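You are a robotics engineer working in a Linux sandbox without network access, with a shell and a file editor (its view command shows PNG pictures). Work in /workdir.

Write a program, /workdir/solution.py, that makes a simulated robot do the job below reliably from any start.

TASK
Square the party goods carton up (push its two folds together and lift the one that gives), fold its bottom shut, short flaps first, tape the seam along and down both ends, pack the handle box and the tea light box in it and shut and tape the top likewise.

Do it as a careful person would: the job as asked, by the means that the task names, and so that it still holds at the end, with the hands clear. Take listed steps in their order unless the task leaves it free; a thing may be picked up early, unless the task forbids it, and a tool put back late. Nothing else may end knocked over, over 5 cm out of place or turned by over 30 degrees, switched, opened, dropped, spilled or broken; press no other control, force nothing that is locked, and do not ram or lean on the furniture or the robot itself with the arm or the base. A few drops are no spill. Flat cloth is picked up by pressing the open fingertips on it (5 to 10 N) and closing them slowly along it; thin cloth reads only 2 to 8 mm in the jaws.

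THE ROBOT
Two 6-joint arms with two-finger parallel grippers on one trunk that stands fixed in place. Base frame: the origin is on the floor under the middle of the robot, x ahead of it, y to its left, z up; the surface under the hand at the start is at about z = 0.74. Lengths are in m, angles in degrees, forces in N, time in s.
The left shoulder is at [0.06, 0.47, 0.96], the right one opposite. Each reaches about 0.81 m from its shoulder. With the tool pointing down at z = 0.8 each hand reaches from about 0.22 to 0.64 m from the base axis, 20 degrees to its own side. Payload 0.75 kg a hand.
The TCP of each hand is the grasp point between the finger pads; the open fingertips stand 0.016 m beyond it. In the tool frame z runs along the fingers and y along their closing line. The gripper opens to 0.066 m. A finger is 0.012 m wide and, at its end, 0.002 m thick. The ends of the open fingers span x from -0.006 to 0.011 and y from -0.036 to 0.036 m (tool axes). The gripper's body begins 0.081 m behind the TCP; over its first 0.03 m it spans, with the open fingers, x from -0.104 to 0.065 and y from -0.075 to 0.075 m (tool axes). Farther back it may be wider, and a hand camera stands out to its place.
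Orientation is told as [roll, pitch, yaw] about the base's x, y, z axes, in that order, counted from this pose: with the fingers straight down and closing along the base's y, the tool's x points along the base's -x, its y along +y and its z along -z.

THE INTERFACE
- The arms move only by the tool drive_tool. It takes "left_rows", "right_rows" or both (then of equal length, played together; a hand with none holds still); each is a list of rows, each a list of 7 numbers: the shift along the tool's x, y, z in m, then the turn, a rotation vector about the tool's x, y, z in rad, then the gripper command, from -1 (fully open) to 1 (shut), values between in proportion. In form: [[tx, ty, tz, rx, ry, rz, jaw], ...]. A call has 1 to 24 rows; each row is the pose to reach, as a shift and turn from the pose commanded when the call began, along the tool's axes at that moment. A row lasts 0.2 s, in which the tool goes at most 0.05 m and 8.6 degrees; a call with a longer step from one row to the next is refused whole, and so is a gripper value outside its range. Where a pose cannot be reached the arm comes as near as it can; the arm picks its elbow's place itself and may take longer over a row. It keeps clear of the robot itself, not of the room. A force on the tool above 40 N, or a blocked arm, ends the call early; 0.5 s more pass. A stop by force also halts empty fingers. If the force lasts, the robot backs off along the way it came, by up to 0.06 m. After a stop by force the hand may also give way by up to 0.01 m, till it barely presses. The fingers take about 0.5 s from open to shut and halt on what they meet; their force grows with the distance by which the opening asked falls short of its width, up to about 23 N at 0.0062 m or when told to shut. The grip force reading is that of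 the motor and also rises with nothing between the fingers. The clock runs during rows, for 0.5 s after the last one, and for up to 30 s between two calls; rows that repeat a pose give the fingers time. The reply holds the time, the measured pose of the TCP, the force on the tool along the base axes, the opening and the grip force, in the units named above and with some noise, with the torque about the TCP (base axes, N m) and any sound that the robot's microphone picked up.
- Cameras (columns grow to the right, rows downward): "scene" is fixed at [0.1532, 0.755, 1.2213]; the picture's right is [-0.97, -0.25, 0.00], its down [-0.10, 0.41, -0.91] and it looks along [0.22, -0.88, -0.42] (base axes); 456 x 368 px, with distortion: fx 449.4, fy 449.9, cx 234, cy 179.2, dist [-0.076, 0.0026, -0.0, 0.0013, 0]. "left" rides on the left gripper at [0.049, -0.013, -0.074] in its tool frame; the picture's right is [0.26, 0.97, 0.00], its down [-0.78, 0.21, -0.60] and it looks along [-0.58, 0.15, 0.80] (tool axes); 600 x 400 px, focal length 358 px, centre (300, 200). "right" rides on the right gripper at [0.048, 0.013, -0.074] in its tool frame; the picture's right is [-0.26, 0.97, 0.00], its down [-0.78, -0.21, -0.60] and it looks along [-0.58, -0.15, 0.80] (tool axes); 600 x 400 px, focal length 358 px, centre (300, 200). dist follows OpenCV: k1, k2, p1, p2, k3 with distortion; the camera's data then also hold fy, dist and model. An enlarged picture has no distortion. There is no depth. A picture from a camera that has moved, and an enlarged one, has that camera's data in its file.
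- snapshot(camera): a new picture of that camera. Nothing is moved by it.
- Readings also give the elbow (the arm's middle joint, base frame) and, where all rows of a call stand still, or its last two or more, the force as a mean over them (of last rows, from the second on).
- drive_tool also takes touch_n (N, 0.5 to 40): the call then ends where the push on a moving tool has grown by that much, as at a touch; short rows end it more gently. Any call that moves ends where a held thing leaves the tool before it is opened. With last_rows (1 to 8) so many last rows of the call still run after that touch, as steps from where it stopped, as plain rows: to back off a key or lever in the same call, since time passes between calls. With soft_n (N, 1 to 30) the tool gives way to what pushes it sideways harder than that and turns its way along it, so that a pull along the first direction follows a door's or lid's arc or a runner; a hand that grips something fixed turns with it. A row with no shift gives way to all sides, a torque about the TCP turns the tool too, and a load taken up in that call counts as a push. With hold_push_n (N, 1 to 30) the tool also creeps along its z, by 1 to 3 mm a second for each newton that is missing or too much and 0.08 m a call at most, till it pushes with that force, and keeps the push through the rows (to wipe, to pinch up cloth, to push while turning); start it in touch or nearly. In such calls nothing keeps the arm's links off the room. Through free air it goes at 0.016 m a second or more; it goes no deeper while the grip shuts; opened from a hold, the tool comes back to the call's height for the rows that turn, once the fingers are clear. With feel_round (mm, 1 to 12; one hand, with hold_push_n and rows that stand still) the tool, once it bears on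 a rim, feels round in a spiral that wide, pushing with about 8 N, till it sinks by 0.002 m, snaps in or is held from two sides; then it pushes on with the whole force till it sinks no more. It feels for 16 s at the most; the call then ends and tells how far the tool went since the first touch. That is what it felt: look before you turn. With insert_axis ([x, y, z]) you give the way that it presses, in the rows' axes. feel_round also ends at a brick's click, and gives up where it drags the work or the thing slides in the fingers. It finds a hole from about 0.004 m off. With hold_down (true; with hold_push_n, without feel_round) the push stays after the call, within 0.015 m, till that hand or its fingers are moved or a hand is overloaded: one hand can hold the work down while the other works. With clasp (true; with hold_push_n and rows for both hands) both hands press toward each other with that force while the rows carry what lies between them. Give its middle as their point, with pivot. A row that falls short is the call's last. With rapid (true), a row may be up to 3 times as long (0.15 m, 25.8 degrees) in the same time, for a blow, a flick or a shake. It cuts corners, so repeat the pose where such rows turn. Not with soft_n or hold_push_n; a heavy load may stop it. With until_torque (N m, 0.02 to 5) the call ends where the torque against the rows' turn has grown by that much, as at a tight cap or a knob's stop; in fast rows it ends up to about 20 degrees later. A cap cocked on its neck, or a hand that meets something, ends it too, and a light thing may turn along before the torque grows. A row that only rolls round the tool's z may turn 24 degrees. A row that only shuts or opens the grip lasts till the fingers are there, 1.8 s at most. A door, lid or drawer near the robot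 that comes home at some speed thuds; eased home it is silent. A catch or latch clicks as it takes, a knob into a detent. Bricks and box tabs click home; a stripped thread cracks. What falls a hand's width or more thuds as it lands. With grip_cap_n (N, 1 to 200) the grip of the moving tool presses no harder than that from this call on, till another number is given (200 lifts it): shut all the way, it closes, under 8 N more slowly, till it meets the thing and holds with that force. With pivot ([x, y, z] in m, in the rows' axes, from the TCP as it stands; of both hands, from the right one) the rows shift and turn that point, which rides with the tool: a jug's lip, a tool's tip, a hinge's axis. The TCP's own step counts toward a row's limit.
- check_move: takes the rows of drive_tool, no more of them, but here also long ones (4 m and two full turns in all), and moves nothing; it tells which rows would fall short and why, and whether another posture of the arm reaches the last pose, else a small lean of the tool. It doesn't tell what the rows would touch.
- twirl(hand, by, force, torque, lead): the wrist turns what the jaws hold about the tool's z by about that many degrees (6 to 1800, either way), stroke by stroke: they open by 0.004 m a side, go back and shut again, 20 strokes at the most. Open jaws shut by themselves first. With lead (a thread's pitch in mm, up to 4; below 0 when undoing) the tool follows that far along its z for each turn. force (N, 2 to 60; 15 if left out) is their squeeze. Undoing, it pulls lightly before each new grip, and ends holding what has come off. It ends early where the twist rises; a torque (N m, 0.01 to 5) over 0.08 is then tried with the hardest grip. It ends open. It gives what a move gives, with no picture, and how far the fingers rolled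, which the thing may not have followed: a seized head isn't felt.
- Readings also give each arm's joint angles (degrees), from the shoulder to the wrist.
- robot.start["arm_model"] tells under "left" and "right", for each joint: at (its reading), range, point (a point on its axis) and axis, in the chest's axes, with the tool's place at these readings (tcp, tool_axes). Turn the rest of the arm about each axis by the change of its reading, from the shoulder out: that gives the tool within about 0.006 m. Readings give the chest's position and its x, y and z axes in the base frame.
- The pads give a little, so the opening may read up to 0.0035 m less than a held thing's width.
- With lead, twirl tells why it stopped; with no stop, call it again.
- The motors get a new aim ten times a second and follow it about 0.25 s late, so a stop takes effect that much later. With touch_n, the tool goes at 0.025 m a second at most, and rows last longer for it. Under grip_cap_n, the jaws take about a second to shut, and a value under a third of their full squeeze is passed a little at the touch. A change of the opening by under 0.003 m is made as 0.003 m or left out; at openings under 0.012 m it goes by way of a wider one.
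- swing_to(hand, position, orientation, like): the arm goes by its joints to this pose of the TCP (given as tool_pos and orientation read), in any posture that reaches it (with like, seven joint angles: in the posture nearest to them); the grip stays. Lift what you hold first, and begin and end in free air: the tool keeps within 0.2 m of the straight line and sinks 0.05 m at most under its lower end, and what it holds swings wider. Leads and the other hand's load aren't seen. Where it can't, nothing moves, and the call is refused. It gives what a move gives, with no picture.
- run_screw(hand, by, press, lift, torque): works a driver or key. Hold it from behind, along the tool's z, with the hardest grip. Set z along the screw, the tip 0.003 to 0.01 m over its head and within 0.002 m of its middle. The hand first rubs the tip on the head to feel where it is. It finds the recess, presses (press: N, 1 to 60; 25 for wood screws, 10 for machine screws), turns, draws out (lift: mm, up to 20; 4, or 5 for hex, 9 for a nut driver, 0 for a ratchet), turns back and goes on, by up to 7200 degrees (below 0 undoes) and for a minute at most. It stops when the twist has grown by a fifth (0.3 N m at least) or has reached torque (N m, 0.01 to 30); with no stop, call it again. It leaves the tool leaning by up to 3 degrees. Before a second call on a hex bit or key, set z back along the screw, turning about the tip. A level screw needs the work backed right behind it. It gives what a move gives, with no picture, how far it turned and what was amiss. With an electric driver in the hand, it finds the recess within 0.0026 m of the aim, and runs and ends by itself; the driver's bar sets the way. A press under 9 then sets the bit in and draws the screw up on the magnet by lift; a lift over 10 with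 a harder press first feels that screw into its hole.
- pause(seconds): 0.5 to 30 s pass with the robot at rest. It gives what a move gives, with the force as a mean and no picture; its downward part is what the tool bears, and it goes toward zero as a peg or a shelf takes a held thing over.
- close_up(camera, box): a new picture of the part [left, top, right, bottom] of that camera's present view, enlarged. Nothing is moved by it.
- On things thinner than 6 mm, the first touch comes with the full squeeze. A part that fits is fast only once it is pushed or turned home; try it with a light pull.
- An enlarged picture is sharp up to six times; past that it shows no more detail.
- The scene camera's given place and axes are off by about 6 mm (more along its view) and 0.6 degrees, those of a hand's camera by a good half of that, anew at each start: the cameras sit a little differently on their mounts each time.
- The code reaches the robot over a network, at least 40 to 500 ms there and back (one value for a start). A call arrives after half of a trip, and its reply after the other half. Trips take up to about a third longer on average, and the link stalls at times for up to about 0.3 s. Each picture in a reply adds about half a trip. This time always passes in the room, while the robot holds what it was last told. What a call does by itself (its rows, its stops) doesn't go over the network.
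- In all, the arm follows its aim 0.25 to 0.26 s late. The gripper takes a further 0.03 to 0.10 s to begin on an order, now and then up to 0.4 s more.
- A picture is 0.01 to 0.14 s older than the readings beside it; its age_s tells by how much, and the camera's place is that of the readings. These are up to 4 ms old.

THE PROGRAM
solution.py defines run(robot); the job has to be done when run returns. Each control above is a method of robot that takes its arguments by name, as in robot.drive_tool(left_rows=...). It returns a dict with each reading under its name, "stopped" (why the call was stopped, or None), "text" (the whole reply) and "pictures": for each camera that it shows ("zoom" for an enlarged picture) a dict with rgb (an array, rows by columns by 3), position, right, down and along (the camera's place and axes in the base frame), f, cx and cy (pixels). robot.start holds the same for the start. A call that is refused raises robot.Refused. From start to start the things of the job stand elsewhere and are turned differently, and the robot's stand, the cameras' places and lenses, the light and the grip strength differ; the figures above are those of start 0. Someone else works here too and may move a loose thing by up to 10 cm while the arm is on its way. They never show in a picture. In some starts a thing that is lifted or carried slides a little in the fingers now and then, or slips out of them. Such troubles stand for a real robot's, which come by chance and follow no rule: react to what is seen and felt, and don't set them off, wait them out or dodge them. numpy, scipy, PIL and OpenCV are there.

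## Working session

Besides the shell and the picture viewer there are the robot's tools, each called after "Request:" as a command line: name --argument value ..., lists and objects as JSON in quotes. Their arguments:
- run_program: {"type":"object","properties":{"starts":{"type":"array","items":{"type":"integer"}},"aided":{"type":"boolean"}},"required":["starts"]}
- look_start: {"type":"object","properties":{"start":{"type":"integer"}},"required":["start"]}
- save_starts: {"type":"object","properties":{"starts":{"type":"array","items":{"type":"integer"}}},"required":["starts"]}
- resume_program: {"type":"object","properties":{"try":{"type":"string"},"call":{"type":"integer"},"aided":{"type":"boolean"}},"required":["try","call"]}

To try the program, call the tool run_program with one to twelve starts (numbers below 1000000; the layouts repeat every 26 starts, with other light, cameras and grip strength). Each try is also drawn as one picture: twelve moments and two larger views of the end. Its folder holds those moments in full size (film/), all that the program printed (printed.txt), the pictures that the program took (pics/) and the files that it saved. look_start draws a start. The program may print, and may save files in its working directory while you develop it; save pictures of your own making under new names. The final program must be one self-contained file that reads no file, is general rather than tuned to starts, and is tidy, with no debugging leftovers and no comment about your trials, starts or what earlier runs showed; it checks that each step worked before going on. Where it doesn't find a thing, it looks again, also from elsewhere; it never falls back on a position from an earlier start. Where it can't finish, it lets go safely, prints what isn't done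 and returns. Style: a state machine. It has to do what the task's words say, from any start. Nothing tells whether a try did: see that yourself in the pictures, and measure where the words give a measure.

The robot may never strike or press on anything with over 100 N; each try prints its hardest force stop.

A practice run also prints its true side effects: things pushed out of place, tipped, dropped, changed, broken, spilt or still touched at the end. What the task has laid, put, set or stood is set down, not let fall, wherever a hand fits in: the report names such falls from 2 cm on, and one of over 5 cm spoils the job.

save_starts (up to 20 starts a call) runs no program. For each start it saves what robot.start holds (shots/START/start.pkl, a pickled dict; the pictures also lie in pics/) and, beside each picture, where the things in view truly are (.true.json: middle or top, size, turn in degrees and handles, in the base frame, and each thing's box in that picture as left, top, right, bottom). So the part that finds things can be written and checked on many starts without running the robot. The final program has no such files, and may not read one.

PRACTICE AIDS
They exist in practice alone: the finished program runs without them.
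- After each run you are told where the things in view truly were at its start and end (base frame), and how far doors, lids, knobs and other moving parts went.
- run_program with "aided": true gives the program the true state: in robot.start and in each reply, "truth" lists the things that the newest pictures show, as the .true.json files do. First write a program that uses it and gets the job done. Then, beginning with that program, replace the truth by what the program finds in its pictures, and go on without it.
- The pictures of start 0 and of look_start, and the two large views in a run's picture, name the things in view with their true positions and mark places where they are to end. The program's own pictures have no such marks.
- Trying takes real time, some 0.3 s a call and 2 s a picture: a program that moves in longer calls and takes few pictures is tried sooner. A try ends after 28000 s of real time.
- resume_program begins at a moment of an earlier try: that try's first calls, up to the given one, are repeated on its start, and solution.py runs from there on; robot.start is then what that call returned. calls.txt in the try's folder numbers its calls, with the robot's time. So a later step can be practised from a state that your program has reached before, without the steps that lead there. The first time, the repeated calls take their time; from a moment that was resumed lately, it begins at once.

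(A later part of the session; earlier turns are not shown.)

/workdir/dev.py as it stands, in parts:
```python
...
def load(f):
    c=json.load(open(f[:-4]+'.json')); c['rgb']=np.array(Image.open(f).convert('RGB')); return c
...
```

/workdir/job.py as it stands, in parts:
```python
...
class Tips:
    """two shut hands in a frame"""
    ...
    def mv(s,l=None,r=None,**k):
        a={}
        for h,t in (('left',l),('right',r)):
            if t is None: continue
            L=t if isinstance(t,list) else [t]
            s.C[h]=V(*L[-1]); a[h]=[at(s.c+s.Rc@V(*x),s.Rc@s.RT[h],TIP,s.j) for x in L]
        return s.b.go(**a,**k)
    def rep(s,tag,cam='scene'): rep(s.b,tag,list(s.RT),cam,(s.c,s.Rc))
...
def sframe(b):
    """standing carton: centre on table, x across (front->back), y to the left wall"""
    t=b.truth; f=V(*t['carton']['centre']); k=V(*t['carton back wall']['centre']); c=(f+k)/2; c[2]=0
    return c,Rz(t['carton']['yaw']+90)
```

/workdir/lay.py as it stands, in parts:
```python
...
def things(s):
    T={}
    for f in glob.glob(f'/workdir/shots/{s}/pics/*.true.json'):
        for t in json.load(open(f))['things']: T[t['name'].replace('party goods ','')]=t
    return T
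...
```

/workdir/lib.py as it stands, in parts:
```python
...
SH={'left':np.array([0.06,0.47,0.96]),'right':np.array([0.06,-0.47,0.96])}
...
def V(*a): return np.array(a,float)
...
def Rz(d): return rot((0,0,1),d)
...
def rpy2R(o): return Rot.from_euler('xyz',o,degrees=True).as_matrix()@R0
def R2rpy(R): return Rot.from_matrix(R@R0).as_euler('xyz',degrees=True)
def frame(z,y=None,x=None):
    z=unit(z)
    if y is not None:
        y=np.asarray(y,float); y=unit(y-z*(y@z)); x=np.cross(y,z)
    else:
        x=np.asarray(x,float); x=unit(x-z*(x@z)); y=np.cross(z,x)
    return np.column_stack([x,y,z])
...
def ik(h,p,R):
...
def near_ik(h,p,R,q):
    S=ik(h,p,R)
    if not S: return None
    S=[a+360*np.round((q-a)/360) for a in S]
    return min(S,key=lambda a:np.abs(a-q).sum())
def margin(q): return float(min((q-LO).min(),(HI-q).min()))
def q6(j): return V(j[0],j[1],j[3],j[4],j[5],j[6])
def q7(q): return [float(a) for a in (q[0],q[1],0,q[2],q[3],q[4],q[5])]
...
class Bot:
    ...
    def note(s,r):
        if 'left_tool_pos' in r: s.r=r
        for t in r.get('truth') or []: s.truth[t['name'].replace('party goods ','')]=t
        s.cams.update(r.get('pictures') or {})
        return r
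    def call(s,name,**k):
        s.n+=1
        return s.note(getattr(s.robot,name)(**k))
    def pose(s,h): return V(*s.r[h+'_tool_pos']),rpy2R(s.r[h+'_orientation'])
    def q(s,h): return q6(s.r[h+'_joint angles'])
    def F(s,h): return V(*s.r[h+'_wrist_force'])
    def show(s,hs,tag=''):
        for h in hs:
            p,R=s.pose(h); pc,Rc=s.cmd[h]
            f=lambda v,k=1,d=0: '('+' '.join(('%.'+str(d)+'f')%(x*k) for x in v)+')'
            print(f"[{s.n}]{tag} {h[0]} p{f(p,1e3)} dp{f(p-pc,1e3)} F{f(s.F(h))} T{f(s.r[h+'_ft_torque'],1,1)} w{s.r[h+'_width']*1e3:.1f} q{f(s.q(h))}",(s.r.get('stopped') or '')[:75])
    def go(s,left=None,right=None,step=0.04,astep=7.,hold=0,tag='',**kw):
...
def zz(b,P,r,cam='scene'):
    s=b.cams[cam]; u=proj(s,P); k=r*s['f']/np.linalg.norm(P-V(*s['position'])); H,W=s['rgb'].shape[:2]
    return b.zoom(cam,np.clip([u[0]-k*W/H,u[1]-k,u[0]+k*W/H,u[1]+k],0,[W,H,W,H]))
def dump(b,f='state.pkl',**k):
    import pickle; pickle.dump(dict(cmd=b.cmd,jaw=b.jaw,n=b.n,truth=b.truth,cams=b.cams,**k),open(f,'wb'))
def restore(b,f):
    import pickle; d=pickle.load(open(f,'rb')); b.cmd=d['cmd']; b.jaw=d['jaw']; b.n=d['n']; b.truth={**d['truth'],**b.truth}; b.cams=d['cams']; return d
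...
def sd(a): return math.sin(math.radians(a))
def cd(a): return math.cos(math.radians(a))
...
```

```bash
cd /workdir; cat > solution.py <<'EOF'
import sys; sys.path.insert(0,'/workdir')
from job import *
def run(robot):
    b=Bot(robot,False); restore(b,'/workdir/runs/024_start7/state.pkl')
    b.call('pause',seconds=0.5)
    c,Rc=sframe(b); zt=0.9465
    T=Tips(b,(c,Rc),{'left':frame((0,-sd(35),-cd(35)),y=(-1,0,0)),'right':frame((0,sd(35),-cd(35)),y=(1,0,0))})
    def P(s,a,r=0.055): return V(0,s*(0.12-r*sd(a)+0.002*cd(a)),zt+r*cd(a)+0.002*sd(a))
    T.mv(P(1,0)+V(0,.03,0.01),P(-1,0)+V(0,-.03,0.01)); T.rep('start')
    for top in (45,90,110,135):
        T.mv(*[[P(s,a) for a in range(0,top+1,10)]+[P(s,top)] for s in (1,-1)],step=0.015,hold=1); T.rep(top)
        T.mv(*[[P(s,a) for a in range(top,-1,-15)]+[P(s,0)+V(0,s*.01,0)] for s in (1,-1)],step=0.02,hold=1); T.rep('  back')
    b.call('pause',seconds=10); T.rep('later')
    dump(b)
EOF
```

```text
(no output)
```

Request:
resume_program --try "024_start7" --call 57 --aided true

```text
start 7: the program ran to its end; ended at 107 s after 21 calls; force stops 0; side effects: none; picture: runs/026_start7/film.png
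truly, at the start (base frame, m): party goods carton middle [0.387, -0.025, 0.742], turned -90.0 degrees; handle box middle [0.359, 0.245, 0.759], turned -70.0 degrees; party goods carton inside top [0.332, -0.025, 0.828], turned -90.0 degrees; tea light box middle [0.573, 0.256, 0.758], turned 177.0 degrees; party goods carton left bottom flap middle [0.287, 0.011, 0.749], turned to 0.0 degrees (shut 90.0, open 0.0); party goods carton front bottom flap middle [0.283, -0.025, 0.742], turned to 0.0 degrees (shut 90.0, open 0.0); party goods carton back bottom flap middle [0.282, -0.194, 0.752], turned to 0.0 degrees (shut 90.0, open 0.0); party goods carton left wall middle [0.387, 0.01, 0.749], turned to 2.0 degrees (shut 90.0, open 0.0); party goods carton back wall middle [0.386, -0.195, 0.752], turned to 178.0 degrees (shut 90.0, open 0.0); party goods carton left top flap middle [0.487, 0.009, 0.749], turned to 0.0 degrees (shut 90.0, open 0.0); party goods carton front top flap middle [0.491, -0.026, 0.742], turned to 0.0 degrees (shut 90.0, open 0.0); party goods carton back top flap middle [0.49, -0.196, 0.752], turned to 0.0 degrees (shut 90.0, open 0.0)
truly, at the end (base frame, m): party goods carton middle [0.306, -0.078, 0.886], turned -91.0 degrees; handle box middle [0.368, 0.254, 0.767], turned -93.0 degrees; party goods carton inside top [0.393, -0.08, 0.941], turned -91.0 degrees; tea light box middle [0.573, 0.256, 0.758], turned 177.0 degrees; party goods carton left bottom flap middle [0.393, -0.001, 0.962], turned to 64.3 degrees (shut 90.0, open 0.0); party goods carton right bottom flap middle [0.392, -0.166, 0.961], turned to 65.9 degrees (shut 90.0, open 0.0); party goods carton right wall middle [0.39, -0.206, 0.886], turned to 87.5 degrees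 (shut 90.0, open 0.0); party goods carton left wall middle [0.396, 0.038, 0.886], turned to 87.5 degrees (shut 90.0, open 0.0); party goods carton back bottom flap middle [0.481, -0.09, 0.99], turned to -1.5 degrees (shut 90.0, open 0.0); party goods carton front bottom flap middle [0.305, -0.078, 0.99], turned to -1.4 degrees (shut 90.0, open 0.0); party goods carton back wall middle [0.48, -0.09, 0.886], turned to 92.5 degrees (shut 90.0, open 0.0); party goods carton right top flap middle [0.39, -0.206, 0.787], turned to 0.0 degrees (shut 90.0, open 0.0); party goods carton left top flap middle [0.396, 0.038, 0.787], turned to 0.0 degrees (shut 90.0, open 0.0); party goods carton back top flap middle [0.48, -0.09, 0.783], turned to 0.1 degrees (shut 90.0, open 0.0); party goods carton front top flap middle [0.308, -0.078, 0.783], turned to 1.8 degrees (shut 90.0, open 0.0); blue tape gun middle [0.438, -0.541, 0.769], turned -3.0 degrees
truly, parts that move: party goods carton left bottom flap turns from 90 (shut) to 0 (open) degrees: 0 at the start, 0 to 121.5 on the way, 64.3 at the end; party goods carton front bottom flap turns from 90 (shut) to 0 (open) degrees: 0 at the start, -4.6 to 0.2 on the way, -1.4 at the end; party goods carton back bottom flap turns from 90 (shut) to 0 (open) degrees: 0 at the start, -7.1 to 0 on the way, -1.5 at the end; party goods carton left wall turns from 90 (shut) to 0 (open) degrees: 2 at the start, 2 to 87.9 on the way, 87.5 at the end; party goods carton back wall turns from 90 (shut) to 0 (open) degrees: 178 at the start, 92.1 to 178 on the way, 92.5 at the end; party goods carton left top flap turns from 90 (shut) to 0 (open) degrees: 0 at the start, 0 to 0 on the way, 0 at the end; party goods carton front top flap turns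 from 90 (shut) to 0 (open) degrees: 0 at the start, -2.3 to 2 on the way, 1.8 at the end; party goods carton back top flap turns from 90 (shut) to 0 (open) degrees: 0 at the start, -0.5 to 3.5 on the way, 0.1 at the end
[59] start  l[  -2  154 1011] F[-7  5 -3] r[  -2 -159 1012] F[-6 -2 -2]     C [0.308, -0.075, 0.886] -92.0 90 bbf=0 btf=-0 bw=93 fbf=0 ftf=1 lbf=0 ltf=0 lw=87 rbf=-0 rtf=0 rw=87
[61] 45  l[  9  96 987] F[-7 11  0] r[  6 -98 988] F[-4 -7  2]     C [0.308, -0.075, 0.886] -92.0 90 bbf=0 btf=-0 bw=94 fbf=0 ftf=1 lbf=29 ltf=0 lw=86 rbf=32 rtf=0 rw=86
[63]   back  l[ -1 130 992] F[ 9 -8  0] r[   2 -137  997] F[ 8  4 -1]     C [0.305, -0.075, 0.886] -91.0 90 bbf=0 btf=-0 bw=95 fbf=0 ftf=1 lbf=12 ltf=0 lw=85 rbf=13 rtf=0 rw=85
[65] 90  l[  8  69 967] F[ 3  0 13] r[ 10 -73 964] F[ 0 -5 16]     C [0.311, -0.076, 0.886] -91.0 90 bbf=-7 btf=4 bw=95 fbf=-5 ftf=-2 lbf=62 ltf=0 lw=85 rbf=69 rtf=0 rw=85
[67]   back  l[ -1 129 993] F[ 9 -8  0] r[   2 -138  997] F[7 4 0]     C [0.303, -0.077, 0.886] -91.0 90 bbf=-1 btf=-0 bw=94 fbf=-2 ftf=2 lbf=31 ltf=0 lw=86 rbf=35 rtf=0 rw=86
[69] 110  l[ -3  63 942] F[ 2 -3  7] r[  1 -70 939] F[2 3 7]     C [0.306, -0.078, 0.886] -91.0 90 bbf=-2 btf=0 bw=92 fbf=-2 ftf=1 lbf=93 ltf=0 lw=88 rbf=99 rtf=0 rw=88
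[71]   back  l[ -1 131 992] F[ 9 -8  0] r[   1 -137  997] F[7 4 0]     C [0.305, -0.078, 0.886] -91.0 90 bbf=-2 btf=-0 bw=92 fbf=-2 ftf=2 lbf=48 ltf=0 lw=88 rbf=52 rtf=0 rw=88
[73] 135  l[ -8  71 918] F[ 2 -5  7] r[ -1 -77 919] F[0 3 9]     C [0.307, -0.078, 0.886] -92.0 90 bbf=-2 btf=0 bw=92 fbf=-2 ftf=2 lbf=122 ltf=0 lw=88 rbf=123 rtf=0 rw=88
[75]   back  l[ -1 131 993] F[ 9 -8  0] r[   2 -137  995] F[9 4 0]     C [0.306, -0.078, 0.886] -91.0 90 bbf=-2 btf=0 bw=92 fbf=-1 ftf=2 lbf=64 ltf=0 lw=88 rbf=66 rtf=0 rw=88
[77] later  l[ -2 131 994] F[ 4 -4 -1] r[   1 -138  996] F[ 5  2 -1]     C [0.306, -0.078, 0.886] -91.0 90 bbf=-2 btf=0 bw=92 fbf=-1 ftf=2 lbf=64 ltf=0 lw=88 rbf=66 rtf=0 rw=88
```

```bash
cd /workdir; cat > solution.py <<'EOF'
import sys; sys.path.insert(0,'/workdir')
from job import *
def run(robot):
    b=Bot(robot,False); restore(b,'/workdir/runs/026_start7/state.pkl')
    b.call('pause',seconds=0.5)
    c,Rc=sframe(b); zt=0.9465
    T=Tips(b,(c,Rc),{'left':frame((0,-sd(35),-cd(35)),y=(-1,0,0)),'right':frame((0,sd(35),-cd(35)),y=(1,0,0))})
    T.mv((0,.15,1.08),(0,-.15,1.08))
    T.RT={'left':Rz(-10)@frame((0,-sd(45),-cd(45)),y=(-1,0,0)),'right':Rz(-25)@frame((0,sd(45),-cd(45)),y=(1,0,0))}
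    def P(s,a,r=0.062): return V(s*(0.085-r*sd(a)+0.004*cd(a)),s*0.01,zt+0.0035+r*cd(a)+0.004*sd(a))
    T.mv(P(1,0)+V(.03,0,0.06),P(-1,0)+V(-.03,0,0.06))
    T.mv(P(1,0)+V(.03,0,0.0),P(-1,0)+V(-.03,0,0.0)); T.rep('start')
    a0=0
    for top,r in ((45,0.062),(80,0.055),(95,0.05),(110,0.05),(130,0.05)):
        T.mv(*[[P(s,a,r) for a in range(a0,top+1,10)]+[P(s,top,r)] for s in (1,-1)],step=0.015,hold=1); T.rep(top); a0=top
    zz(b,c+V(0,0,zt),0.2)
    T.mv(*[[P(s,90,0.05),P(s,60,0.055),P(s,30,0.07),P(s,30,0.07)+V(0,s*.1,0.08)] for s in (1,-1)],step=0.02,hold=1); T.rep('  back')
    zz(b,c+V(0,0,zt),0.2)
    dump(b)
EOF
```

```text
(no output)
```

Request:
resume_program --try "026_start7" --call 78 --aided true

```text
start 7: the program crashed; ended at 110 s after 2 calls; force stops 0; side effects: none; picture: runs/027_start7/film.png
truly, at the start (base frame, m): party goods carton middle [0.387, -0.025, 0.742], turned -90.0 degrees; handle box middle [0.359, 0.245, 0.759], turned -70.0 degrees; party goods carton inside top [0.332, -0.025, 0.828], turned -90.0 degrees; tea light box middle [0.573, 0.256, 0.758], turned 177.0 degrees; party goods carton left bottom flap middle [0.287, 0.011, 0.749], turned to 0.0 degrees (shut 90.0, open 0.0); party goods carton front bottom flap middle [0.283, -0.025, 0.742], turned to 0.0 degrees (shut 90.0, open 0.0); party goods carton back bottom flap middle [0.282, -0.194, 0.752], turned to 0.0 degrees (shut 90.0, open 0.0); party goods carton left wall middle [0.387, 0.01, 0.749], turned to 2.0 degrees (shut 90.0, open 0.0); party goods carton back wall middle [0.386, -0.195, 0.752], turned to 178.0 degrees (shut 90.0, open 0.0); party goods carton left top flap middle [0.487, 0.009, 0.749], turned to 0.0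 degrees (shut 90.0, open 0.0); party goods carton front top flap middle [0.491, -0.026, 0.742], turned to 0.0 degrees (shut 90.0, open 0.0); party goods carton back top flap middle [0.49, -0.196, 0.752], turned to 0.0 degrees (shut 90.0, open 0.0)
truly, at the end (base frame, m): party goods carton middle [0.306, -0.078, 0.886], turned -91.0 degrees; handle box middle [0.368, 0.254, 0.767], turned -93.0 degrees; party goods carton inside top [0.393, -0.08, 0.941], turned -91.0 degrees; tea light box middle [0.573, 0.256, 0.758], turned 177.0 degrees; party goods carton left bottom flap middle [0.393, -0.001, 0.962], turned to 64.3 degrees (shut 90.0, open 0.0); party goods carton right bottom flap middle [0.392, -0.166, 0.961], turned to 65.9 degrees (shut 90.0, open 0.0); party goods carton left wall middle [0.396, 0.038, 0.886], turned to 87.5 degrees (shut 90.0, open 0.0); party goods carton front bottom flap middle [0.305, -0.078, 0.99], turned to -1.4 degrees (shut 90.0, open 0.0); party goods carton right wall middle [0.39, -0.206, 0.886], turned to 87.5 degrees (shut 90.0, open 0.0); party goods carton back bottom flap middle [0.481, -0.09, 0.99], turned to -1.5 degrees (shut 90.0, open 0.0); party goods carton back wall middle [0.48, -0.09, 0.886], turned to 92.5 degrees (shut 90.0, open 0.0); party goods carton left top flap middle [0.396, 0.038, 0.787], turned to 0.0 degrees (shut 90.0, open 0.0); party goods carton right top flap middle [0.39, -0.206, 0.787], turned to 0.0 degrees (shut 90.0, open 0.0); party goods carton front top flap middle [0.308, -0.078, 0.783], turned to 1.8 degrees (shut 90.0, open 0.0); party goods carton back top flap middle [0.48, -0.09, 0.783], turned to 0.1 degrees (shut 90.0, open 0.0); blue tape gun middle [0.438, -0.541, 0.769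], turned -3.0 degrees
truly, parts that move: party goods carton left bottom flap turns from 90 (shut) to 0 (open) degrees: 0 at the start, 0 to 121.5 on the way, 64.3 at the end; party goods carton front bottom flap turns from 90 (shut) to 0 (open) degrees: 0 at the start, -4.6 to 0.2 on the way, -1.4 at the end; party goods carton back bottom flap turns from 90 (shut) to 0 (open) degrees: 0 at the start, -7.1 to 0 on the way, -1.5 at the end; party goods carton left wall turns from 90 (shut) to 0 (open) degrees: 2 at the start, 2 to 87.9 on the way, 87.5 at the end; party goods carton back wall turns from 90 (shut) to 0 (open) degrees: 178 at the start, 92.1 to 178 on the way, 92.5 at the end; party goods carton left top flap turns from 90 (shut) to 0 (open) degrees: 0 at the start, 0 to 0 on the way, 0 at the end; party goods carton front top flap turns from 90 (shut) to 0 (open) degrees: 0 at the start, -2.3 to 2 on the way, 1.8 at the end; party goods carton back top flap turns from 90 (shut) to 0 (open) degrees: 0 at the start, -0.5 to 3.5 on the way, 0.1 at the end
Traceback (most recent call last):
  File "solution.py", line 11, in run
    T.mv(P(1,0)+V(.03,0,0.06),P(-1,0)+V(-.03,0,0.06))
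    ~~~~^^^^^^^^^^^^^^^^^^^^^^^^^^^^^^^^^^^^^^^^^^^^^
  File "/workdir/job.py", line 14, in mv
    return s.b.go(**a,**k)
           ~~~~~~^^^^^^^^^
  File "/workdir/lib.py", line 99, in go
    if q2 is None or margin(q2)<0: raise RuntimeError(f'unreachable {tag} {h} row {k} p={p} z={R[:,2]} q={q2}')
                                   ^^^^^^^^^^^^^^^^^^^^^^^^^^^^^^^^^^^^^^^^^^^^^^^^^^^^^^^^^^^^^^^^^^^^^^^^^^^^
RuntimeError: unreachable  left row 2 p=[ 0.4672 -0.0067  1.0853] z=[-0.0827 -0.6508 -0.7547] q=None
```

```bash
cd /workdir; cat > solution.py <<'EOF'
import sys; sys.path.insert(0,'/workdir')
from job import *
def run(robot):
    b=Bot(robot,False); restore(b,'/workdir/runs/026_start7/state.pkl')
    b.call('pause',seconds=0.5)
    c,Rc=sframe(b); zt=0.9465
    T=Tips(b,(c,Rc),{'left':frame((0,-sd(35),-cd(35)),y=(-1,0,0)),'right':frame((0,sd(35),-cd(35)),y=(1,0,0))})
    T.mv((0,.15,1.06),(0,-.15,1.06))
    T.RT={'left':Rz(25)@frame((0,-sd(45),-cd(45)),y=(-1,0,0)),'right':Rz(10)@frame((0,sd(45),-cd(45)),y=(1,0,0))}
    def P(s,a,r=0.062): return V(s*(0.085-r*sd(a)+0.004*cd(a)),-s*0.01,zt+0.0035+r*cd(a)+0.004*sd(a))
    T.mv(P(-1,0)+V(-.03,0,0.05),P(1,0)+V(.03,0,0.05))
    T.mv(P(-1,0)+V(-.03,0,0.0),P(1,0)+V(.03,0,0.0)); T.rep('start')
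    a0=0
    for top,r in ((45,0.062),(80,0.055),(95,0.05),(110,0.05),(130,0.05)):
        T.mv(*[[P(s,a,r) for a in range(a0,top+1,10)]+[P(s,top,r)] for s in (-1,1)],step=0.015,hold=1); T.rep(top); a0=top
    zz(b,c+V(0,0,zt),0.2)
    T.mv(*[[P(s,90,0.05),P(s,60,0.055),P(s,30,0.07),P(s,30,0.07)+V(0,-s*.15,0.08)] for s in (-1,1)],step=0.02,hold=1); T.rep('  back')
    zz(b,c+V(0,0,zt),0.2)
    dump(b)
EOF
```

```text
(no output)
```

Request:
resume_program --try "026_start7" --call 78 --aided true

```text
start 7: the program crashed; ended at 109 s after 2 calls; force stops 0; side effects: none; picture: runs/028_start7/film.png
truly, at the start (base frame, m): party goods carton middle [0.387, -0.025, 0.742], turned -90.0 degrees; handle box middle [0.359, 0.245, 0.759], turned -70.0 degrees; party goods carton inside top [0.332, -0.025, 0.828], turned -90.0 degrees; tea light box middle [0.573, 0.256, 0.758], turned 177.0 degrees; party goods carton left bottom flap middle [0.287, 0.011, 0.749], turned to 0.0 degrees (shut 90.0, open 0.0); party goods carton front bottom flap middle [0.283, -0.025, 0.742], turned to 0.0 degrees (shut 90.0, open 0.0); party goods carton back bottom flap middle [0.282, -0.194, 0.752], turned to 0.0 degrees (shut 90.0, open 0.0); party goods carton left wall middle [0.387, 0.01, 0.749], turned to 2.0 degrees (shut 90.0, open 0.0); party goods carton back wall middle [0.386, -0.195, 0.752], turned to 178.0 degrees (shut 90.0, open 0.0); party goods carton left top flap middle [0.487, 0.009, 0.749], turned to 0.0 degrees (shut 90.0, open 0.0); party goods carton front top flap middle [0.491, -0.026, 0.742], turned to 0.0 degrees (shut 90.0, open 0.0); party goods carton back top flap middle [0.49, -0.196, 0.752], turned to 0.0 degrees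 (shut 90.0, open 0.0)
truly, at the end (base frame, m): party goods carton middle [0.306, -0.078, 0.886], turned -91.0 degrees; handle box middle [0.368, 0.254, 0.767], turned -93.0 degrees; party goods carton inside top [0.393, -0.08, 0.941], turned -91.0 degrees; tea light box middle [0.573, 0.256, 0.758], turned 177.0 degrees; party goods carton left bottom flap middle [0.393, -0.001, 0.962], turned to 64.3 degrees (shut 90.0, open 0.0); party goods carton right bottom flap middle [0.392, -0.166, 0.961], turned to 65.9 degrees (shut 90.0, open 0.0); party goods carton left wall middle [0.396, 0.038, 0.886], turned to 87.5 degrees (shut 90.0, open 0.0); party goods carton right wall middle [0.39, -0.206, 0.886], turned to 87.5 degrees (shut 90.0, open 0.0); party goods carton front bottom flap middle [0.305, -0.078, 0.99], turned to -1.4 degrees (shut 90.0, open 0.0); party goods carton back bottom flap middle [0.481, -0.09, 0.99], turned to -1.5 degrees (shut 90.0, open 0.0); party goods carton back wall middle [0.48, -0.09, 0.886], turned to 92.5 degrees (shut 90.0, open 0.0); party goods carton left top flap middle [0.396, 0.038, 0.787], turned to 0.0 degrees (shut 90.0, open 0.0); party goods carton right top flap middle [0.39, -0.206, 0.787], turned to 0.0 degrees (shut 90.0, open 0.0); party goods carton front top flap middle [0.308, -0.078, 0.783], turned to 1.8 degrees (shut 90.0, open 0.0); party goods carton back top flap middle [0.48, -0.09, 0.783], turned to 0.1 degrees (shut 90.0, open 0.0); blue tape gun middle [0.438, -0.541, 0.769], turned -3.0 degrees
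truly, parts that move: party goods carton left bottom flap turns from 90 (shut) to 0 (open) degrees: 0 at the start, 0 to 64.3 on the way, 64.3 at the end; party goods carton front bottom flap turns from 90 (shut) to 0 (open) degrees: 0 at the start, -1.4 to 0 on the way, -1.4 at the end; party goods carton back bottom flap turns from 90 (shut) to 0 (open) degrees: 0 at the start, -1.5 to 0 on the way, -1.5 at the end; party goods carton left wall turns from 90 (shut) to 0 (open) degrees: 2 at the start, 2 to 87.5 on the way, 87.5 at the end; party goods carton back wall turns from 90 (shut) to 0 (open) degrees: 178 at the start, 92.5 to 178 on the way, 92.5 at the end; party goods carton left top flap turns from 90 (shut) to 0 (open) degrees: 0 at the start, 0 to 0 on the way, 0 at the end; party goods carton front top flap turns from 90 (shut) to 0 (open) degrees: 0 at the start, 0 to 1.8 on the way, 1.8 at the end; party goods carton back top flap turns from 90 (shut) to 0 (open) degrees: 0 at the start, 0 to 0.1 on the way, 0.1 at the end
Traceback (most recent call last):
  File "solution.py", line 11, in run
    T.mv(P(-1,0)+V(-.03,0,0.05),P(1,0)+V(.03,0,0.05))
    ~~~~^^^^^^^^^^^^^^^^^^^^^^^^^^^^^^^^^^^^^^^^^^^^^
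  File "/workdir/job.py", line 14, in mv
    return s.b.go(**a,**k)
           ~~~~~~^^^^^^^^^
  File "/workdir/lib.py", line 99, in go
    if q2 is None or margin(q2)<0: raise RuntimeError(f'unreachable {tag} {h} row {k} p={p} z={R[:,2]} q={q2}')
                                   ^^^^^^^^^^^^^^^^^^^^^^^^^^^^^^^^^^^^^^^^^^^^^^^^^^^^^^^^^^^^^^^^^^^^^^^^^^^^
RuntimeError: unreachable  left row 4 p=[ 0.2687 -0.0597  1.0712] z=[ 0.2876 -0.646  -0.7071] q=[ 69.3125  13.6902  81.066   -3.6182  40.3481 185.1027]
```

```bash
cd /workdir; cat > dry.py <<'EOF'
"""kinematic dry run: python3 dry.py runs/NNN (state.pkl) | shots/N"""
import sys,pickle,runpy,os
from lib import *
class Fake:
    class Refused(Exception): pass
    def __init__(s,src):
        if os.path.exists(src+'/state.pkl'):
            d=pickle.load(open(src+'/state.pkl','rb')); s.cmd=dict(d['cmd']); s.truth=list(d['truth'].values()); s.cams=d['cams']
            s.q=d.get('q') or {h:min(ik(h,*s.cmd[h]),key=lambda q:abs(q[3])) for h in SH}
        else:
            import lay
            d=pickle.load(open(src+'/start.pkl','rb')); s.cmd={h:(V(*d[h+'_tool_pos']),rpy2R(d[h+'_orientation'])) for h in SH}
            s.q={h:q6(d[h+'_joint angles']) for h in SH}; s.truth=list(lay.things(src.split('/')[-1]).values()); s.cams=d['pictures']
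        s.start=s.rep(); s.worst={h:999 for h in SH}
    def rep(s):
        r={'stopped':None,'text':'','truth':s.truth,'pictures':{**s.cams,'zoom':s.cams['scene']},'time_s':0}
        for h in SH:
            r.update({h+'_tool_pos':list(s.cmd[h][0]),h+'_orientation':list(R2rpy(s.cmd[h][1])),h+'_wrist_force':[0,0,0],h+'_ft_torque':[0,0,0],h+'_width':0.02,h+'_joint angles':q7(s.q[h]),h+'_gripper_force':0})
        return r
    def drive_tool(s,**k):
        for h in SH:
            rows=k.get(h+'_rows')
            if not rows: continue
            p0,R0_=s.cmd[h]
            for r in rows:
                p=p0+R0_@V(*r[:3]); R=R0_@Rot.from_rotvec(r[3:6]).as_matrix(); s.q[h]=near_ik(h,p,R,s.q[h]); s.worst[h]=min(s.worst[h],margin(s.q[h]))
            s.cmd[h]=(p,R)
        return s.rep()
    def swing_to(s,hand,position,orientation,like=None):
        s.cmd[hand]=(V(*position),rpy2R(orientation)); S=ik(hand,*s.cmd[hand]); q=q6(like) if like else s.q[hand]
        s.q[hand]=min([a for a in S if margin(a)>0],key=lambda a:np.abs(a-q).sum()); return s.rep()
    def __getattr__(s,n): return lambda **k: s.rep()
os.makedirs('/tmp/dry',exist_ok=True); f=Fake(os.path.abspath(sys.argv[1])); os.chdir('/tmp/dry')
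import io,contextlib
buf=io.StringIO()
try:
    with contextlib.redirect_stdout(buf): runpy.run_path('/workdir/solution.py')['run'](f)
finally:
    L=buf.getvalue().splitlines(); print('\n'.join(l for l in L if 'WARN' in l or len(sys.argv)>2)); print('dry: margin',f.worst,{h:np.round(f.q[h]) for h in SH})
EOF
sed -i "s/pickle.dump(dict(cmd=b.cmd,/pickle.dump(dict(q={h:b.q(h) for h in SH},cmd=b.cmd,/" lib.py
python3 - <<'EOF'
s=open('/workdir/solution.py').read()
s=s.replace("""    T.RT={'left':Rz(25)@frame((0,-sd(45),-cd(45)),y=(-1,0,0)),'right':Rz(10)@frame((0,sd(45),-cd(45)),y=(1,0,0))}
""","""    T.RT={'left':frame((0,-sd(35),-cd(35)),y=(-1,0,0))@Rz(90),'right':frame((0,sd(35),-cd(35)),y=(1,0,0))@Rz(-90)}
    T.mv((0,.17,1.08),(0,-.17,1.08)); print(b.q('left'),b.q('right'))
    T.RT={'left':Rz(20)@frame((0,-sd(50),-cd(50)),y=(1,0,0)),'right':Rz(10)@frame((0,sd(50),-cd(50)),y=(-1,0,0))}
    T.mv((0,.17,1.08),(0,-.17,1.08)); print(b.q('left'),b.q('right'))
""")
open('/workdir/solution.py','w').write(s)
EOF
python3 dry.py runs/026_start7 v 2>&1 | cut -c1-150 | tail
```

```text
[37.354  13.7912 72.4546 28.8176 73.4031 33.0097] [15.5824 -3.1241 94.2955 33.9792 79.6065 13.0446]
[ 39.0745   1.2729  95.9358  36.0709  43.4736 -49.6877] [  8.75     0.4319  96.9591  50.2159  85.4475 -95.8339]
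[84] start  l[-119   10 1012] F[0 0 0] r[ 119  -10 1012] F[0 0 0]     C [0.306, -0.078, 0.886] -91.0 90 bbf=-2 btf=0 bw=92 fbf=-1 ftf=2 lbf=64 ltf=0 l
[86] 45  l[-44  10 997] F[0 0 0] r[ 44 -10 997] F[0 0 0]     C [0.306, -0.078, 0.886] -91.0 90 bbf=-2 btf=0 bw=92 fbf=-1 ftf=2 lbf=64 ltf=0 lw=88 rbf=
[88] 80  l[-32  10 963] F[0 0 0] r[ 32 -10 963] F[0 0 0]     C [0.306, -0.078, 0.886] -91.0 90 bbf=-2 btf=0 bw=92 fbf=-1 ftf=2 lbf=64 ltf=0 lw=88 rbf=
[90] 95  l[-35  10 950] F[0 0 0] r[ 35 -10 950] F[0 0 0]     C [0.306, -0.078, 0.886] -91.0 90 bbf=-2 btf=0 bw=92 fbf=-1 ftf=2 lbf=64 ltf=0 lw=88 rbf=
[92] 110  l[-37  10 937] F[0 0 0] r[ 37 -10 937] F[0 0 0]     C [0.306, -0.078, 0.886] -91.0 90 bbf=-2 btf=0 bw=92 fbf=-1 ftf=2 lbf=64 ltf=0 lw=88 rbf
[94] 130  l[-44  10 921] F[0 0 0] r[ 44 -10 921] F[0 0 0]     C [0.306, -0.078, 0.886] -91.0 90 bbf=-2 btf=0 bw=92 fbf=-1 ftf=2 lbf=64 ltf=0 lw=88 rbf
[97]   back  l[ -53  160 1093] F[0 0 0] r[  53 -160 1093] F[0 0 0]     C [0.306, -0.078, 0.886] -91.0 90 bbf=-2 btf=0 bw=92 fbf=-1 ftf=2 lbf=64 ltf=0 
dry: margin {'left': 43.195247819296554, 'right': 34.06313200969572} {'left': array([ 46.,  -5., 101.,  30.,  41., -40.]), 'right': array([  9.,  11.,
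```

Request:
resume_program --try "026_start7" --call 78 --aided true

```text
start 7: the program ran to its end; ended at 134 s after 21 calls; force stops 3, the hardest at 46 N; side effects: parcel front bottom is still touched; parcel back bottom is still touched; picture: runs/029_start7/film.png
truly, at the start (base frame, m): party goods carton middle [0.387, -0.025, 0.742], turned -90.0 degrees; handle box middle [0.359, 0.245, 0.759], turned -70.0 degrees; party goods carton inside top [0.332, -0.025, 0.828], turned -90.0 degrees; tea light box middle [0.573, 0.256, 0.758], turned 177.0 degrees; party goods carton left bottom flap middle [0.287, 0.011, 0.749], turned to 0.0 degrees (shut 90.0, open 0.0); party goods carton front bottom flap middle [0.283, -0.025, 0.742], turned to 0.0 degrees (shut 90.0, open 0.0); party goods carton back bottom flap middle [0.282, -0.194, 0.752], turned to 0.0 degrees (shut 90.0, open 0.0); party goods carton left wall middle [0.387, 0.01, 0.749], turned to 2.0 degrees (shut 90.0, open 0.0); party goods carton back wall middle [0.386, -0.195, 0.752], turned to 178.0 degrees (shut 90.0, open 0.0); party goods carton left top flap middle [0.487, 0.009, 0.749], turned to 0.0 degrees (shut 90.0, open 0.0); party goods carton front top flap middle [0.491, -0.026, 0.742], turned to 0.0 degrees (shut 90.0, open 0.0); party goods carton back top flap middle [0.49, -0.196, 0.752], turned to 0.0 degrees (shut 90.0, open 0.0)
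truly, at the end (base frame, m): party goods carton middle [0.313, -0.086, 0.891], turned -107.0 degrees; handle box middle [0.368, 0.254, 0.767], turned -93.0 degrees; tea light box middle [0.573, 0.256, 0.758], turned 177.0 degrees; party goods carton front bottom flap middle [0.319, -0.088, 0.994], turned to 5.3 degrees (shut 90.0, open 0.0); party goods carton back bottom flap middle [0.478, -0.136, 0.99], turned to 4.8 degrees (shut 90.0, open 0.0); party goods carton back wall middle [0.479, -0.137, 0.886], turned to 89.9 degrees (shut 90.0, open 0.0); party goods carton right bottom flap middle [0.373, -0.191, 0.963], turned to 65.9 degrees (shut 90.0, open 0.0); party goods carton left bottom flap middle [0.422, -0.033, 0.964], turned to 64.3 degrees (shut 90.0, open 0.0); party goods carton right wall middle [0.36, -0.228, 0.889], turned to 90.1 degrees (shut 90.0, open 0.0); party goods carton left wall middle [0.432, 0.005, 0.889], turned to 90.1 degrees (shut 90.0, open 0.0); party goods carton front top flap middle [0.311, -0.086, 0.787], turned to 0.9 degrees (shut 90.0, open 0.0); party goods carton back top flap middle [0.476, -0.136, 0.783], turned to -0.2 degrees (shut 90.0, open 0.0); party goods carton left top flap middle [0.429, 0.006, 0.789], turned to 0.0 degrees (shut 90.0, open 0.0); carton leaflet middle [0.753, -0.084, 0.873], turned -92.0 degrees; blue tape gun middle [0.438, -0.541, 0.769], turned -3.0 degrees
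truly, parts that move: party goods carton left bottom flap turns from 90 (shut) to 0 (open) degrees: 0 at the start, 0 to 64.4 on the way, 64.3 at the end; party goods carton front bottom flap turns from 90 (shut) to 0 (open) degrees: 0 at the start, -1.4 to 5.7 on the way, 5.3 at the end; party goods carton back bottom flap turns from 90 (shut) to 0 (open) degrees: 0 at the start, -1.5 to 5.5 on the way, 4.8 at the end; party goods carton left wall turns from 90 (shut) to 0 (open) degrees: 2 at the start, 2 to 90.1 on the way, 90.1 at the end; party goods carton back wall turns from 90 (shut) to 0 (open) degrees: 178 at the start, 89.9 to 178 on the way, 89.9 at the end; party goods carton left top flap turns from 90 (shut) to 0 (open) degrees: 0 at the start, 0 to 0 on the way, 0 at the end; party goods carton front top flap turns from 90 (shut) to 0 (open) degrees: 0 at the start, -1.1 to 2.4 on the way, 0.9 at the end; party goods carton back top flap turns from 90 (shut) to 0 (open) degrees: 0 at the start, -0.2 to 2.2 on the way, -0.2 at the end
[37.7 14.6 73.2 28.9 73.2 33.3] [14.5 -3.2 95.6 34.3 79.8 12.6]
[ 39.4   1.9  96.   36.   43.7 -49.7] [  7.9  -0.5  98.3  50.2  85.4 -96.3]
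[84] start  l[-122   12 1017] F[ 0 -1  3] r[ 122  -18 1017] F[1 0 3]     C [0.306, -0.078, 0.886] -91.0 90 bbf=-2 btf=0 bw=92 fbf=-1 ftf=2 lbf=64 ltf=0 lw=88 rbf=66 rtf=0 rw=88
[86] 45  l[ -81   -2 1009] F[-17  20   9] r[  89  -54 1002] F[22 -4  9]     C [0.313, -0.089, 0.887] -102.0 90 bbf=6 btf=0 bw=90 fbf=6 ftf=2 lbf=64 ltf=0 lw=90 rbf=66 rtf=0 rw=90
[88] 80  l[-89 -18 996] F[-1 -1  0] r[ 95 -60 999] F[-3 -2 -1] stopped in row 6 (right hand): the force    C [0.313, -0.091, 0.886] -104.0 90 bbf=4 btf=-0 bw=90 fbf=4 ftf=2 lbf=64 ltf=0 lw=90 rbf=66 rtf=0 rw=90
[90] 95  l[-89 -18 991] F[-1  1 -1] r[ 94 -56 989] F[-5 -2 -2] stopped in row 9 (right hand): the arm w    C [0.313, -0.089, 0.886] -105.0 90 bbf=5 btf=0 bw=90 fbf=5 ftf=1 lbf=64 ltf=0 lw=90 rbf=66 rtf=0 rw=90
[92] 110  l[-86 -19 989] F[-1  2  2] r[ 96 -56 988] F[-4 -1 -1] stopped in row 8 (right hand): the force    C [0.314, -0.09, 0.886] -105.0 90 bbf=5 btf=1 bw=90 fbf=5 ftf=-0 lbf=64 ltf=0 lw=90 rbf=66 rtf=0 rw=90
[94] 130  l[-84 -20 989] F[-3  4  2] r[ 98 -56 989] F[1 2 0] stopped in row 8 (right hand): the force    C [0.316, -0.09, 0.886] -105.0 90 bbf=4 btf=2 bw=90 fbf=6 ftf=-1 lbf=64 ltf=0 lw=90 rbf=66 rtf=0 rw=90
[97]   back  l[-84 -17 994] F[ 1 -1  3] r[ 95 -59 987] F[7 0 2] stopped in row 8 (right hand): the arm w    C [0.313, -0.086, 0.891] -107.0 91 bbf=5 btf=-0 bw=90 fbf=5 ftf=1 lbf=64 ltf=0 lw=90 rbf=66 rtf=0 rw=90
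```

```bash
cd /workdir; cat > solution.py <<'EOF'
import sys; sys.path.insert(0,'/workdir')
from job import *
def run(robot):
    b=Bot(robot,False); restore(b,'/workdir/runs/026_start7/state.pkl')
    b.call('pause',seconds=0.5)
    c,Rc=sframe(b); zt=0.9465
    T=Tips(b,(c,Rc),{'left':frame((0,-sd(35),-cd(35)),y=(-1,0,0)),'right':frame((0,sd(35),-cd(35)),y=(1,0,0))})
    def P(s,a,r=0.055): return V(0,s*(0.12-r*sd(a)+0.002*cd(a)),zt+r*cd(a)+0.002*sd(a))
    def both(L,**k): T.mv(*[[P(s,*a) for a in L] for s in (1,-1)],**k)
    both([(a,) for a in range(30,136,15)],step=0.015,hold=1); T.rep(135)
    b.call('pause',seconds=20); T.rep('dwell')
    both([(a,) for a in range(120,30,-15)],step=0.015,hold=1); T.rep('back')
    T.RT={'left':frame((0,-sd(5),-cd(5)),y=(-1,0,0)),'right':frame((0,sd(5),-cd(5)),y=(1,0,0))}
    both([(45,0.045)]); both([(a,0.04) for a in range(60,136,15)],step=0.015,hold=1); T.rep(135)
    for a in (150,165,175):
        both([(a,0.04)],step=0.005,hold=1); T.rep(a)
    both([(a,0.04) for a in range(165,30,-15)],step=0.015,hold=1); T.rep('back')
    dump(b)
EOF
python3 dry.py runs/026_start7 2>&1 | tail -3
```

```text
dry: margin {'left': 19.82646531517844, 'right': 44.342096987602616} {'left': array([ 53.,  47.,  29.,   3., 100., 142.]), 'right': array([ 39.,  14.,  85.,   4.,  78., 130.])}
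```

Request:
resume_program --try "026_start7" --call 78 --aided true

```text
start 7: the program ran to its end; ended at 145 s after 18 calls; force stops 0; side effects: none; picture: runs/030_start7/film.png
truly, at the start (base frame, m): party goods carton middle [0.387, -0.025, 0.742], turned -90.0 degrees; handle box middle [0.359, 0.245, 0.759], turned -70.0 degrees; party goods carton inside top [0.332, -0.025, 0.828], turned -90.0 degrees; tea light box middle [0.573, 0.256, 0.758], turned 177.0 degrees; party goods carton left bottom flap middle [0.287, 0.011, 0.749], turned to 0.0 degrees (shut 90.0, open 0.0); party goods carton front bottom flap middle [0.283, -0.025, 0.742], turned to 0.0 degrees (shut 90.0, open 0.0); party goods carton back bottom flap middle [0.282, -0.194, 0.752], turned to 0.0 degrees (shut 90.0, open 0.0); party goods carton left wall middle [0.387, 0.01, 0.749], turned to 2.0 degrees (shut 90.0, open 0.0); party goods carton back wall middle [0.386, -0.195, 0.752], turned to 178.0 degrees (shut 90.0, open 0.0); party goods carton left top flap middle [0.487, 0.009, 0.749], turned to 0.0 degrees (shut 90.0, open 0.0); party goods carton front top flap middle [0.491, -0.026, 0.742], turned to 0.0 degrees (shut 90.0, open 0.0); party goods carton back top flap middle [0.49, -0.196, 0.752], turned to 0.0 degrees (shut 90.0, open 0.0)
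truly, at the end (base frame, m): party goods carton middle [0.303, -0.082, 0.886], turned -92.0 degrees; handle box middle [0.368, 0.254, 0.767], turned -93.0 degrees; party goods carton inside top [0.39, -0.085, 0.941], turned -92.0 degrees; tea light box middle [0.573, 0.256, 0.758], turned 177.0 degrees; party goods carton left bottom flap middle [0.391, -0.009, 0.937], turned to 97.9 degrees (shut 90.0, open 0.0); party goods carton right bottom flap middle [0.389, -0.168, 0.937], turned to 98.3 degrees (shut 90.0, open 0.0); party goods carton left wall middle [0.394, 0.033, 0.886], turned to 87.7 degrees (shut 90.0, open 0.0); party goods carton right wall middle [0.386, -0.21, 0.886], turned to 87.7 degrees (shut 90.0, open 0.0); party goods carton back bottom flap middle [0.478, -0.095, 0.99], turned to -1.4 degrees (shut 90.0, open 0.0); party goods carton front bottom flap middle [0.302, -0.082, 0.99], turned to -1.4 degrees (shut 90.0, open 0.0); party goods carton back wall middle [0.477, -0.095, 0.886], turned to 92.3 degrees (shut 90.0, open 0.0); party goods carton left top flap middle [0.394, 0.033, 0.787], turned to -0.0 degrees (shut 90.0, open 0.0); party goods carton front top flap middle [0.304, -0.082, 0.783], turned to 1.3 degrees (shut 90.0, open 0.0); party goods carton back top flap middle [0.477, -0.095, 0.783], turned to -0.2 degrees (shut 90.0, open 0.0); carton leaflet middle [0.753, -0.084, 0.873], turned -92.0 degrees; blue tape gun middle [0.438, -0.541, 0.769], turned -3.0 degrees
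truly, parts that move: party goods carton left bottom flap turns from 90 (shut) to 0 (open) degrees: 0 at the start, 0 to 152.4 on the way, 97.9 at the end; party goods carton front bottom flap turns from 90 (shut) to 0 (open) degrees: 0 at the start, -1.4 to 0 on the way, -1.4 at the end; party goods carton back bottom flap turns from 90 (shut) to 0 (open) degrees: 0 at the start, -1.5 to 0 on the way, -1.4 at the end; party goods carton left wall turns from 90 (shut) to 0 (open) degrees: 2 at the start, 2 to 87.8 on the way, 87.7 at the end; party goods carton back wall turns from 90 (shut) to 0 (open) degrees: 178 at the start, 92.2 to 178 on the way, 92.3 at the end; party goods carton left top flap turns from 90 (shut) to 0 (open) degrees: 0 at the start, 0 to 0 on the way, -0 at the end; party goods carton front top flap turns from 90 (shut) to 0 (open) degrees: 0 at the start, 0 to 4.6 on the way, 1.3 at the end; party goods carton back top flap turns from 90 (shut) to 0 (open) degrees: 0 at the start, -1.5 to 0.4 on the way, -0.2 at the end
[80] 135  l[ -7  71 917] F[ 5 -8  9] r[  0 -77 920] F[ 2  3 11]     C [0.308, -0.079, 0.886] -92.0 90 bbf=-2 btf=0 bw=92 fbf=-1 ftf=1 lbf=122 ltf=-0 lw=88 rbf=123 rtf=0 rw=88
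[82] dwell  l[ -8  71 917] F[ 3 -6  6] r[ -1 -77 920] F[ 1  3 10]     C [0.307, -0.078, 0.886] -92.0 90 bbf=-1 btf=0 bw=92 fbf=-1 ftf=1 lbf=122 ltf=-0 lw=88 rbf=123 rtf=0 rw=88
[84] back  l[ -3  82 971] F[ 2 -3 -4] r[  0 -89 977] F[ 2  2 -5]     C [0.307, -0.078, 0.886] -92.0 90 bbf=-1 btf=0 bw=92 fbf=-1 ftf=1 lbf=73 ltf=-0 lw=88 rbf=74 rtf=0 rw=88
[87] 135  l[ -9  85 912] F[ 11 -17   4] r[  0 -90 928] F[1 4 6]     C [0.306, -0.079, 0.886] -92.0 90 bbf=-1 btf=-0 bw=92 fbf=-1 ftf=2 lbf=138 ltf=-0 lw=88 rbf=130 rtf=0 rw=88
[89] 150  l[-11  90 905] F[ 10 -17   3] r[ -4 -93 918] F[2 7 5]     C [0.306, -0.079, 0.886] -92.0 90 bbf=-1 btf=-0 bw=92 fbf=-1 ftf=2 lbf=149 ltf=-0 lw=88 rbf=147 rtf=0 rw=88
[91] 165  l[-15  93 903] F[ 10 -21   3] r[ -6 -95 914] F[ 4 13  8]     C [0.304, -0.078, 0.886] -91.0 90 bbf=-1 btf=-1 bw=92 fbf=-1 ftf=3 lbf=152 ltf=-0 lw=88 rbf=154 rtf=0 rw=88
[93] 175  l[-22  93 903] F[ 10 -23   4] r[ -8 -95 914] F[ 6 18  7]     C [0.299, -0.079, 0.886] -91.0 90 bbf=-1 btf=-2 bw=93 fbf=-1 ftf=5 lbf=152 ltf=-0 lw=87 rbf=154 rtf=0 rw=87
[95] back  l[ -1  91 961] F[ 12 -16   3] r[ -1 -97 966] F[ 1  2 -4]     C [0.303, -0.082, 0.886] -92.0 90 bbf=-1 btf=-0 bw=92 fbf=-1 ftf=1 lbf=98 ltf=-0 lw=88 rbf=98 rtf=0 rw=88
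```

```bash
cd /workdir; cat > solution.py <<'EOF'
import sys; sys.path.insert(0,'/workdir')
from job import *
def run(robot):
    b=Bot(robot,False); restore(b,'/workdir/runs/030_start7/state.pkl')
    b.call('pause',seconds=0.5)
    c,Rc=sframe(b); zt=0.9465
    T=Tips(b,(c,Rc),{'left':frame((0,-sd(35),-cd(35)),y=(-1,0,0)),'right':frame((0,sd(35),-cd(35)),y=(1,0,0))})
    T.mv((0,.11,0.99),(0,-.11,0.99))
    T.mv((0,.15,1.06),(0,-.15,1.06))
    T.RT={'left':frame((0,-sd(35),-cd(35)),y=(-1,0,0))@Rz(90),'right':frame((0,sd(35),-cd(35)),y=(1,0,0))@Rz(-90)}
    T.mv((0,.17,1.08),(0,-.17,1.08))
    T.RT={'left':Rz(20)@frame((0,-sd(50),-cd(50)),y=(1,0,0)),'right':Rz(10)@frame((0,sd(50),-cd(50)),y=(-1,0,0))}
    T.mv((0,.17,1.08),(0,-.17,1.08))
    def P(s,a,r=0.062): return V(s*(0.085-r*sd(a)+0.004*cd(a)),-s*0.01,zt+0.0035+r*cd(a)+0.004*sd(a))
    T.mv(P(-1,0)+V(-.03,0,0.05),P(1,0)+V(.03,0,0.05))
    T.mv(P(-1,0)+V(-.03,0,0.0),P(1,0)+V(.03,0,0.0)); T.rep('start')
    a0=0
    for top,r in ((45,0.062),(80,0.055),(95,0.05),(110,0.05),(125,0.05)):
        T.mv(*[[P(s,a,r) for a in range(a0,top+1,10)]+[P(s,top,r)] for s in (-1,1)],step=0.015,hold=1); T.rep(top); a0=top
        if b.r['stopped']: break
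    zz(b,c+V(0,0,zt),0.2)
    T.mv(*[[P(s,90,0.05),P(s,60,0.055),P(s,30,0.07),P(s,30,0.07)+V(0,-s*.15,0.08)] for s in (-1,1)],step=0.02,hold=1); T.rep('  back')
    zz(b,c+V(0,0,zt),0.2)
    dump(b)
EOF
python3 dry.py runs/030_start7 2>&1 | tail -3
```

```text
dry: margin {'left': 31.051073060059565, 'right': 36.5809905030494} {'left': array([ 46.,  -5., 100.,  30.,  41., -41.]), 'right': array([  8.,   9.,  84.,  50.,  88., -92.])}
```

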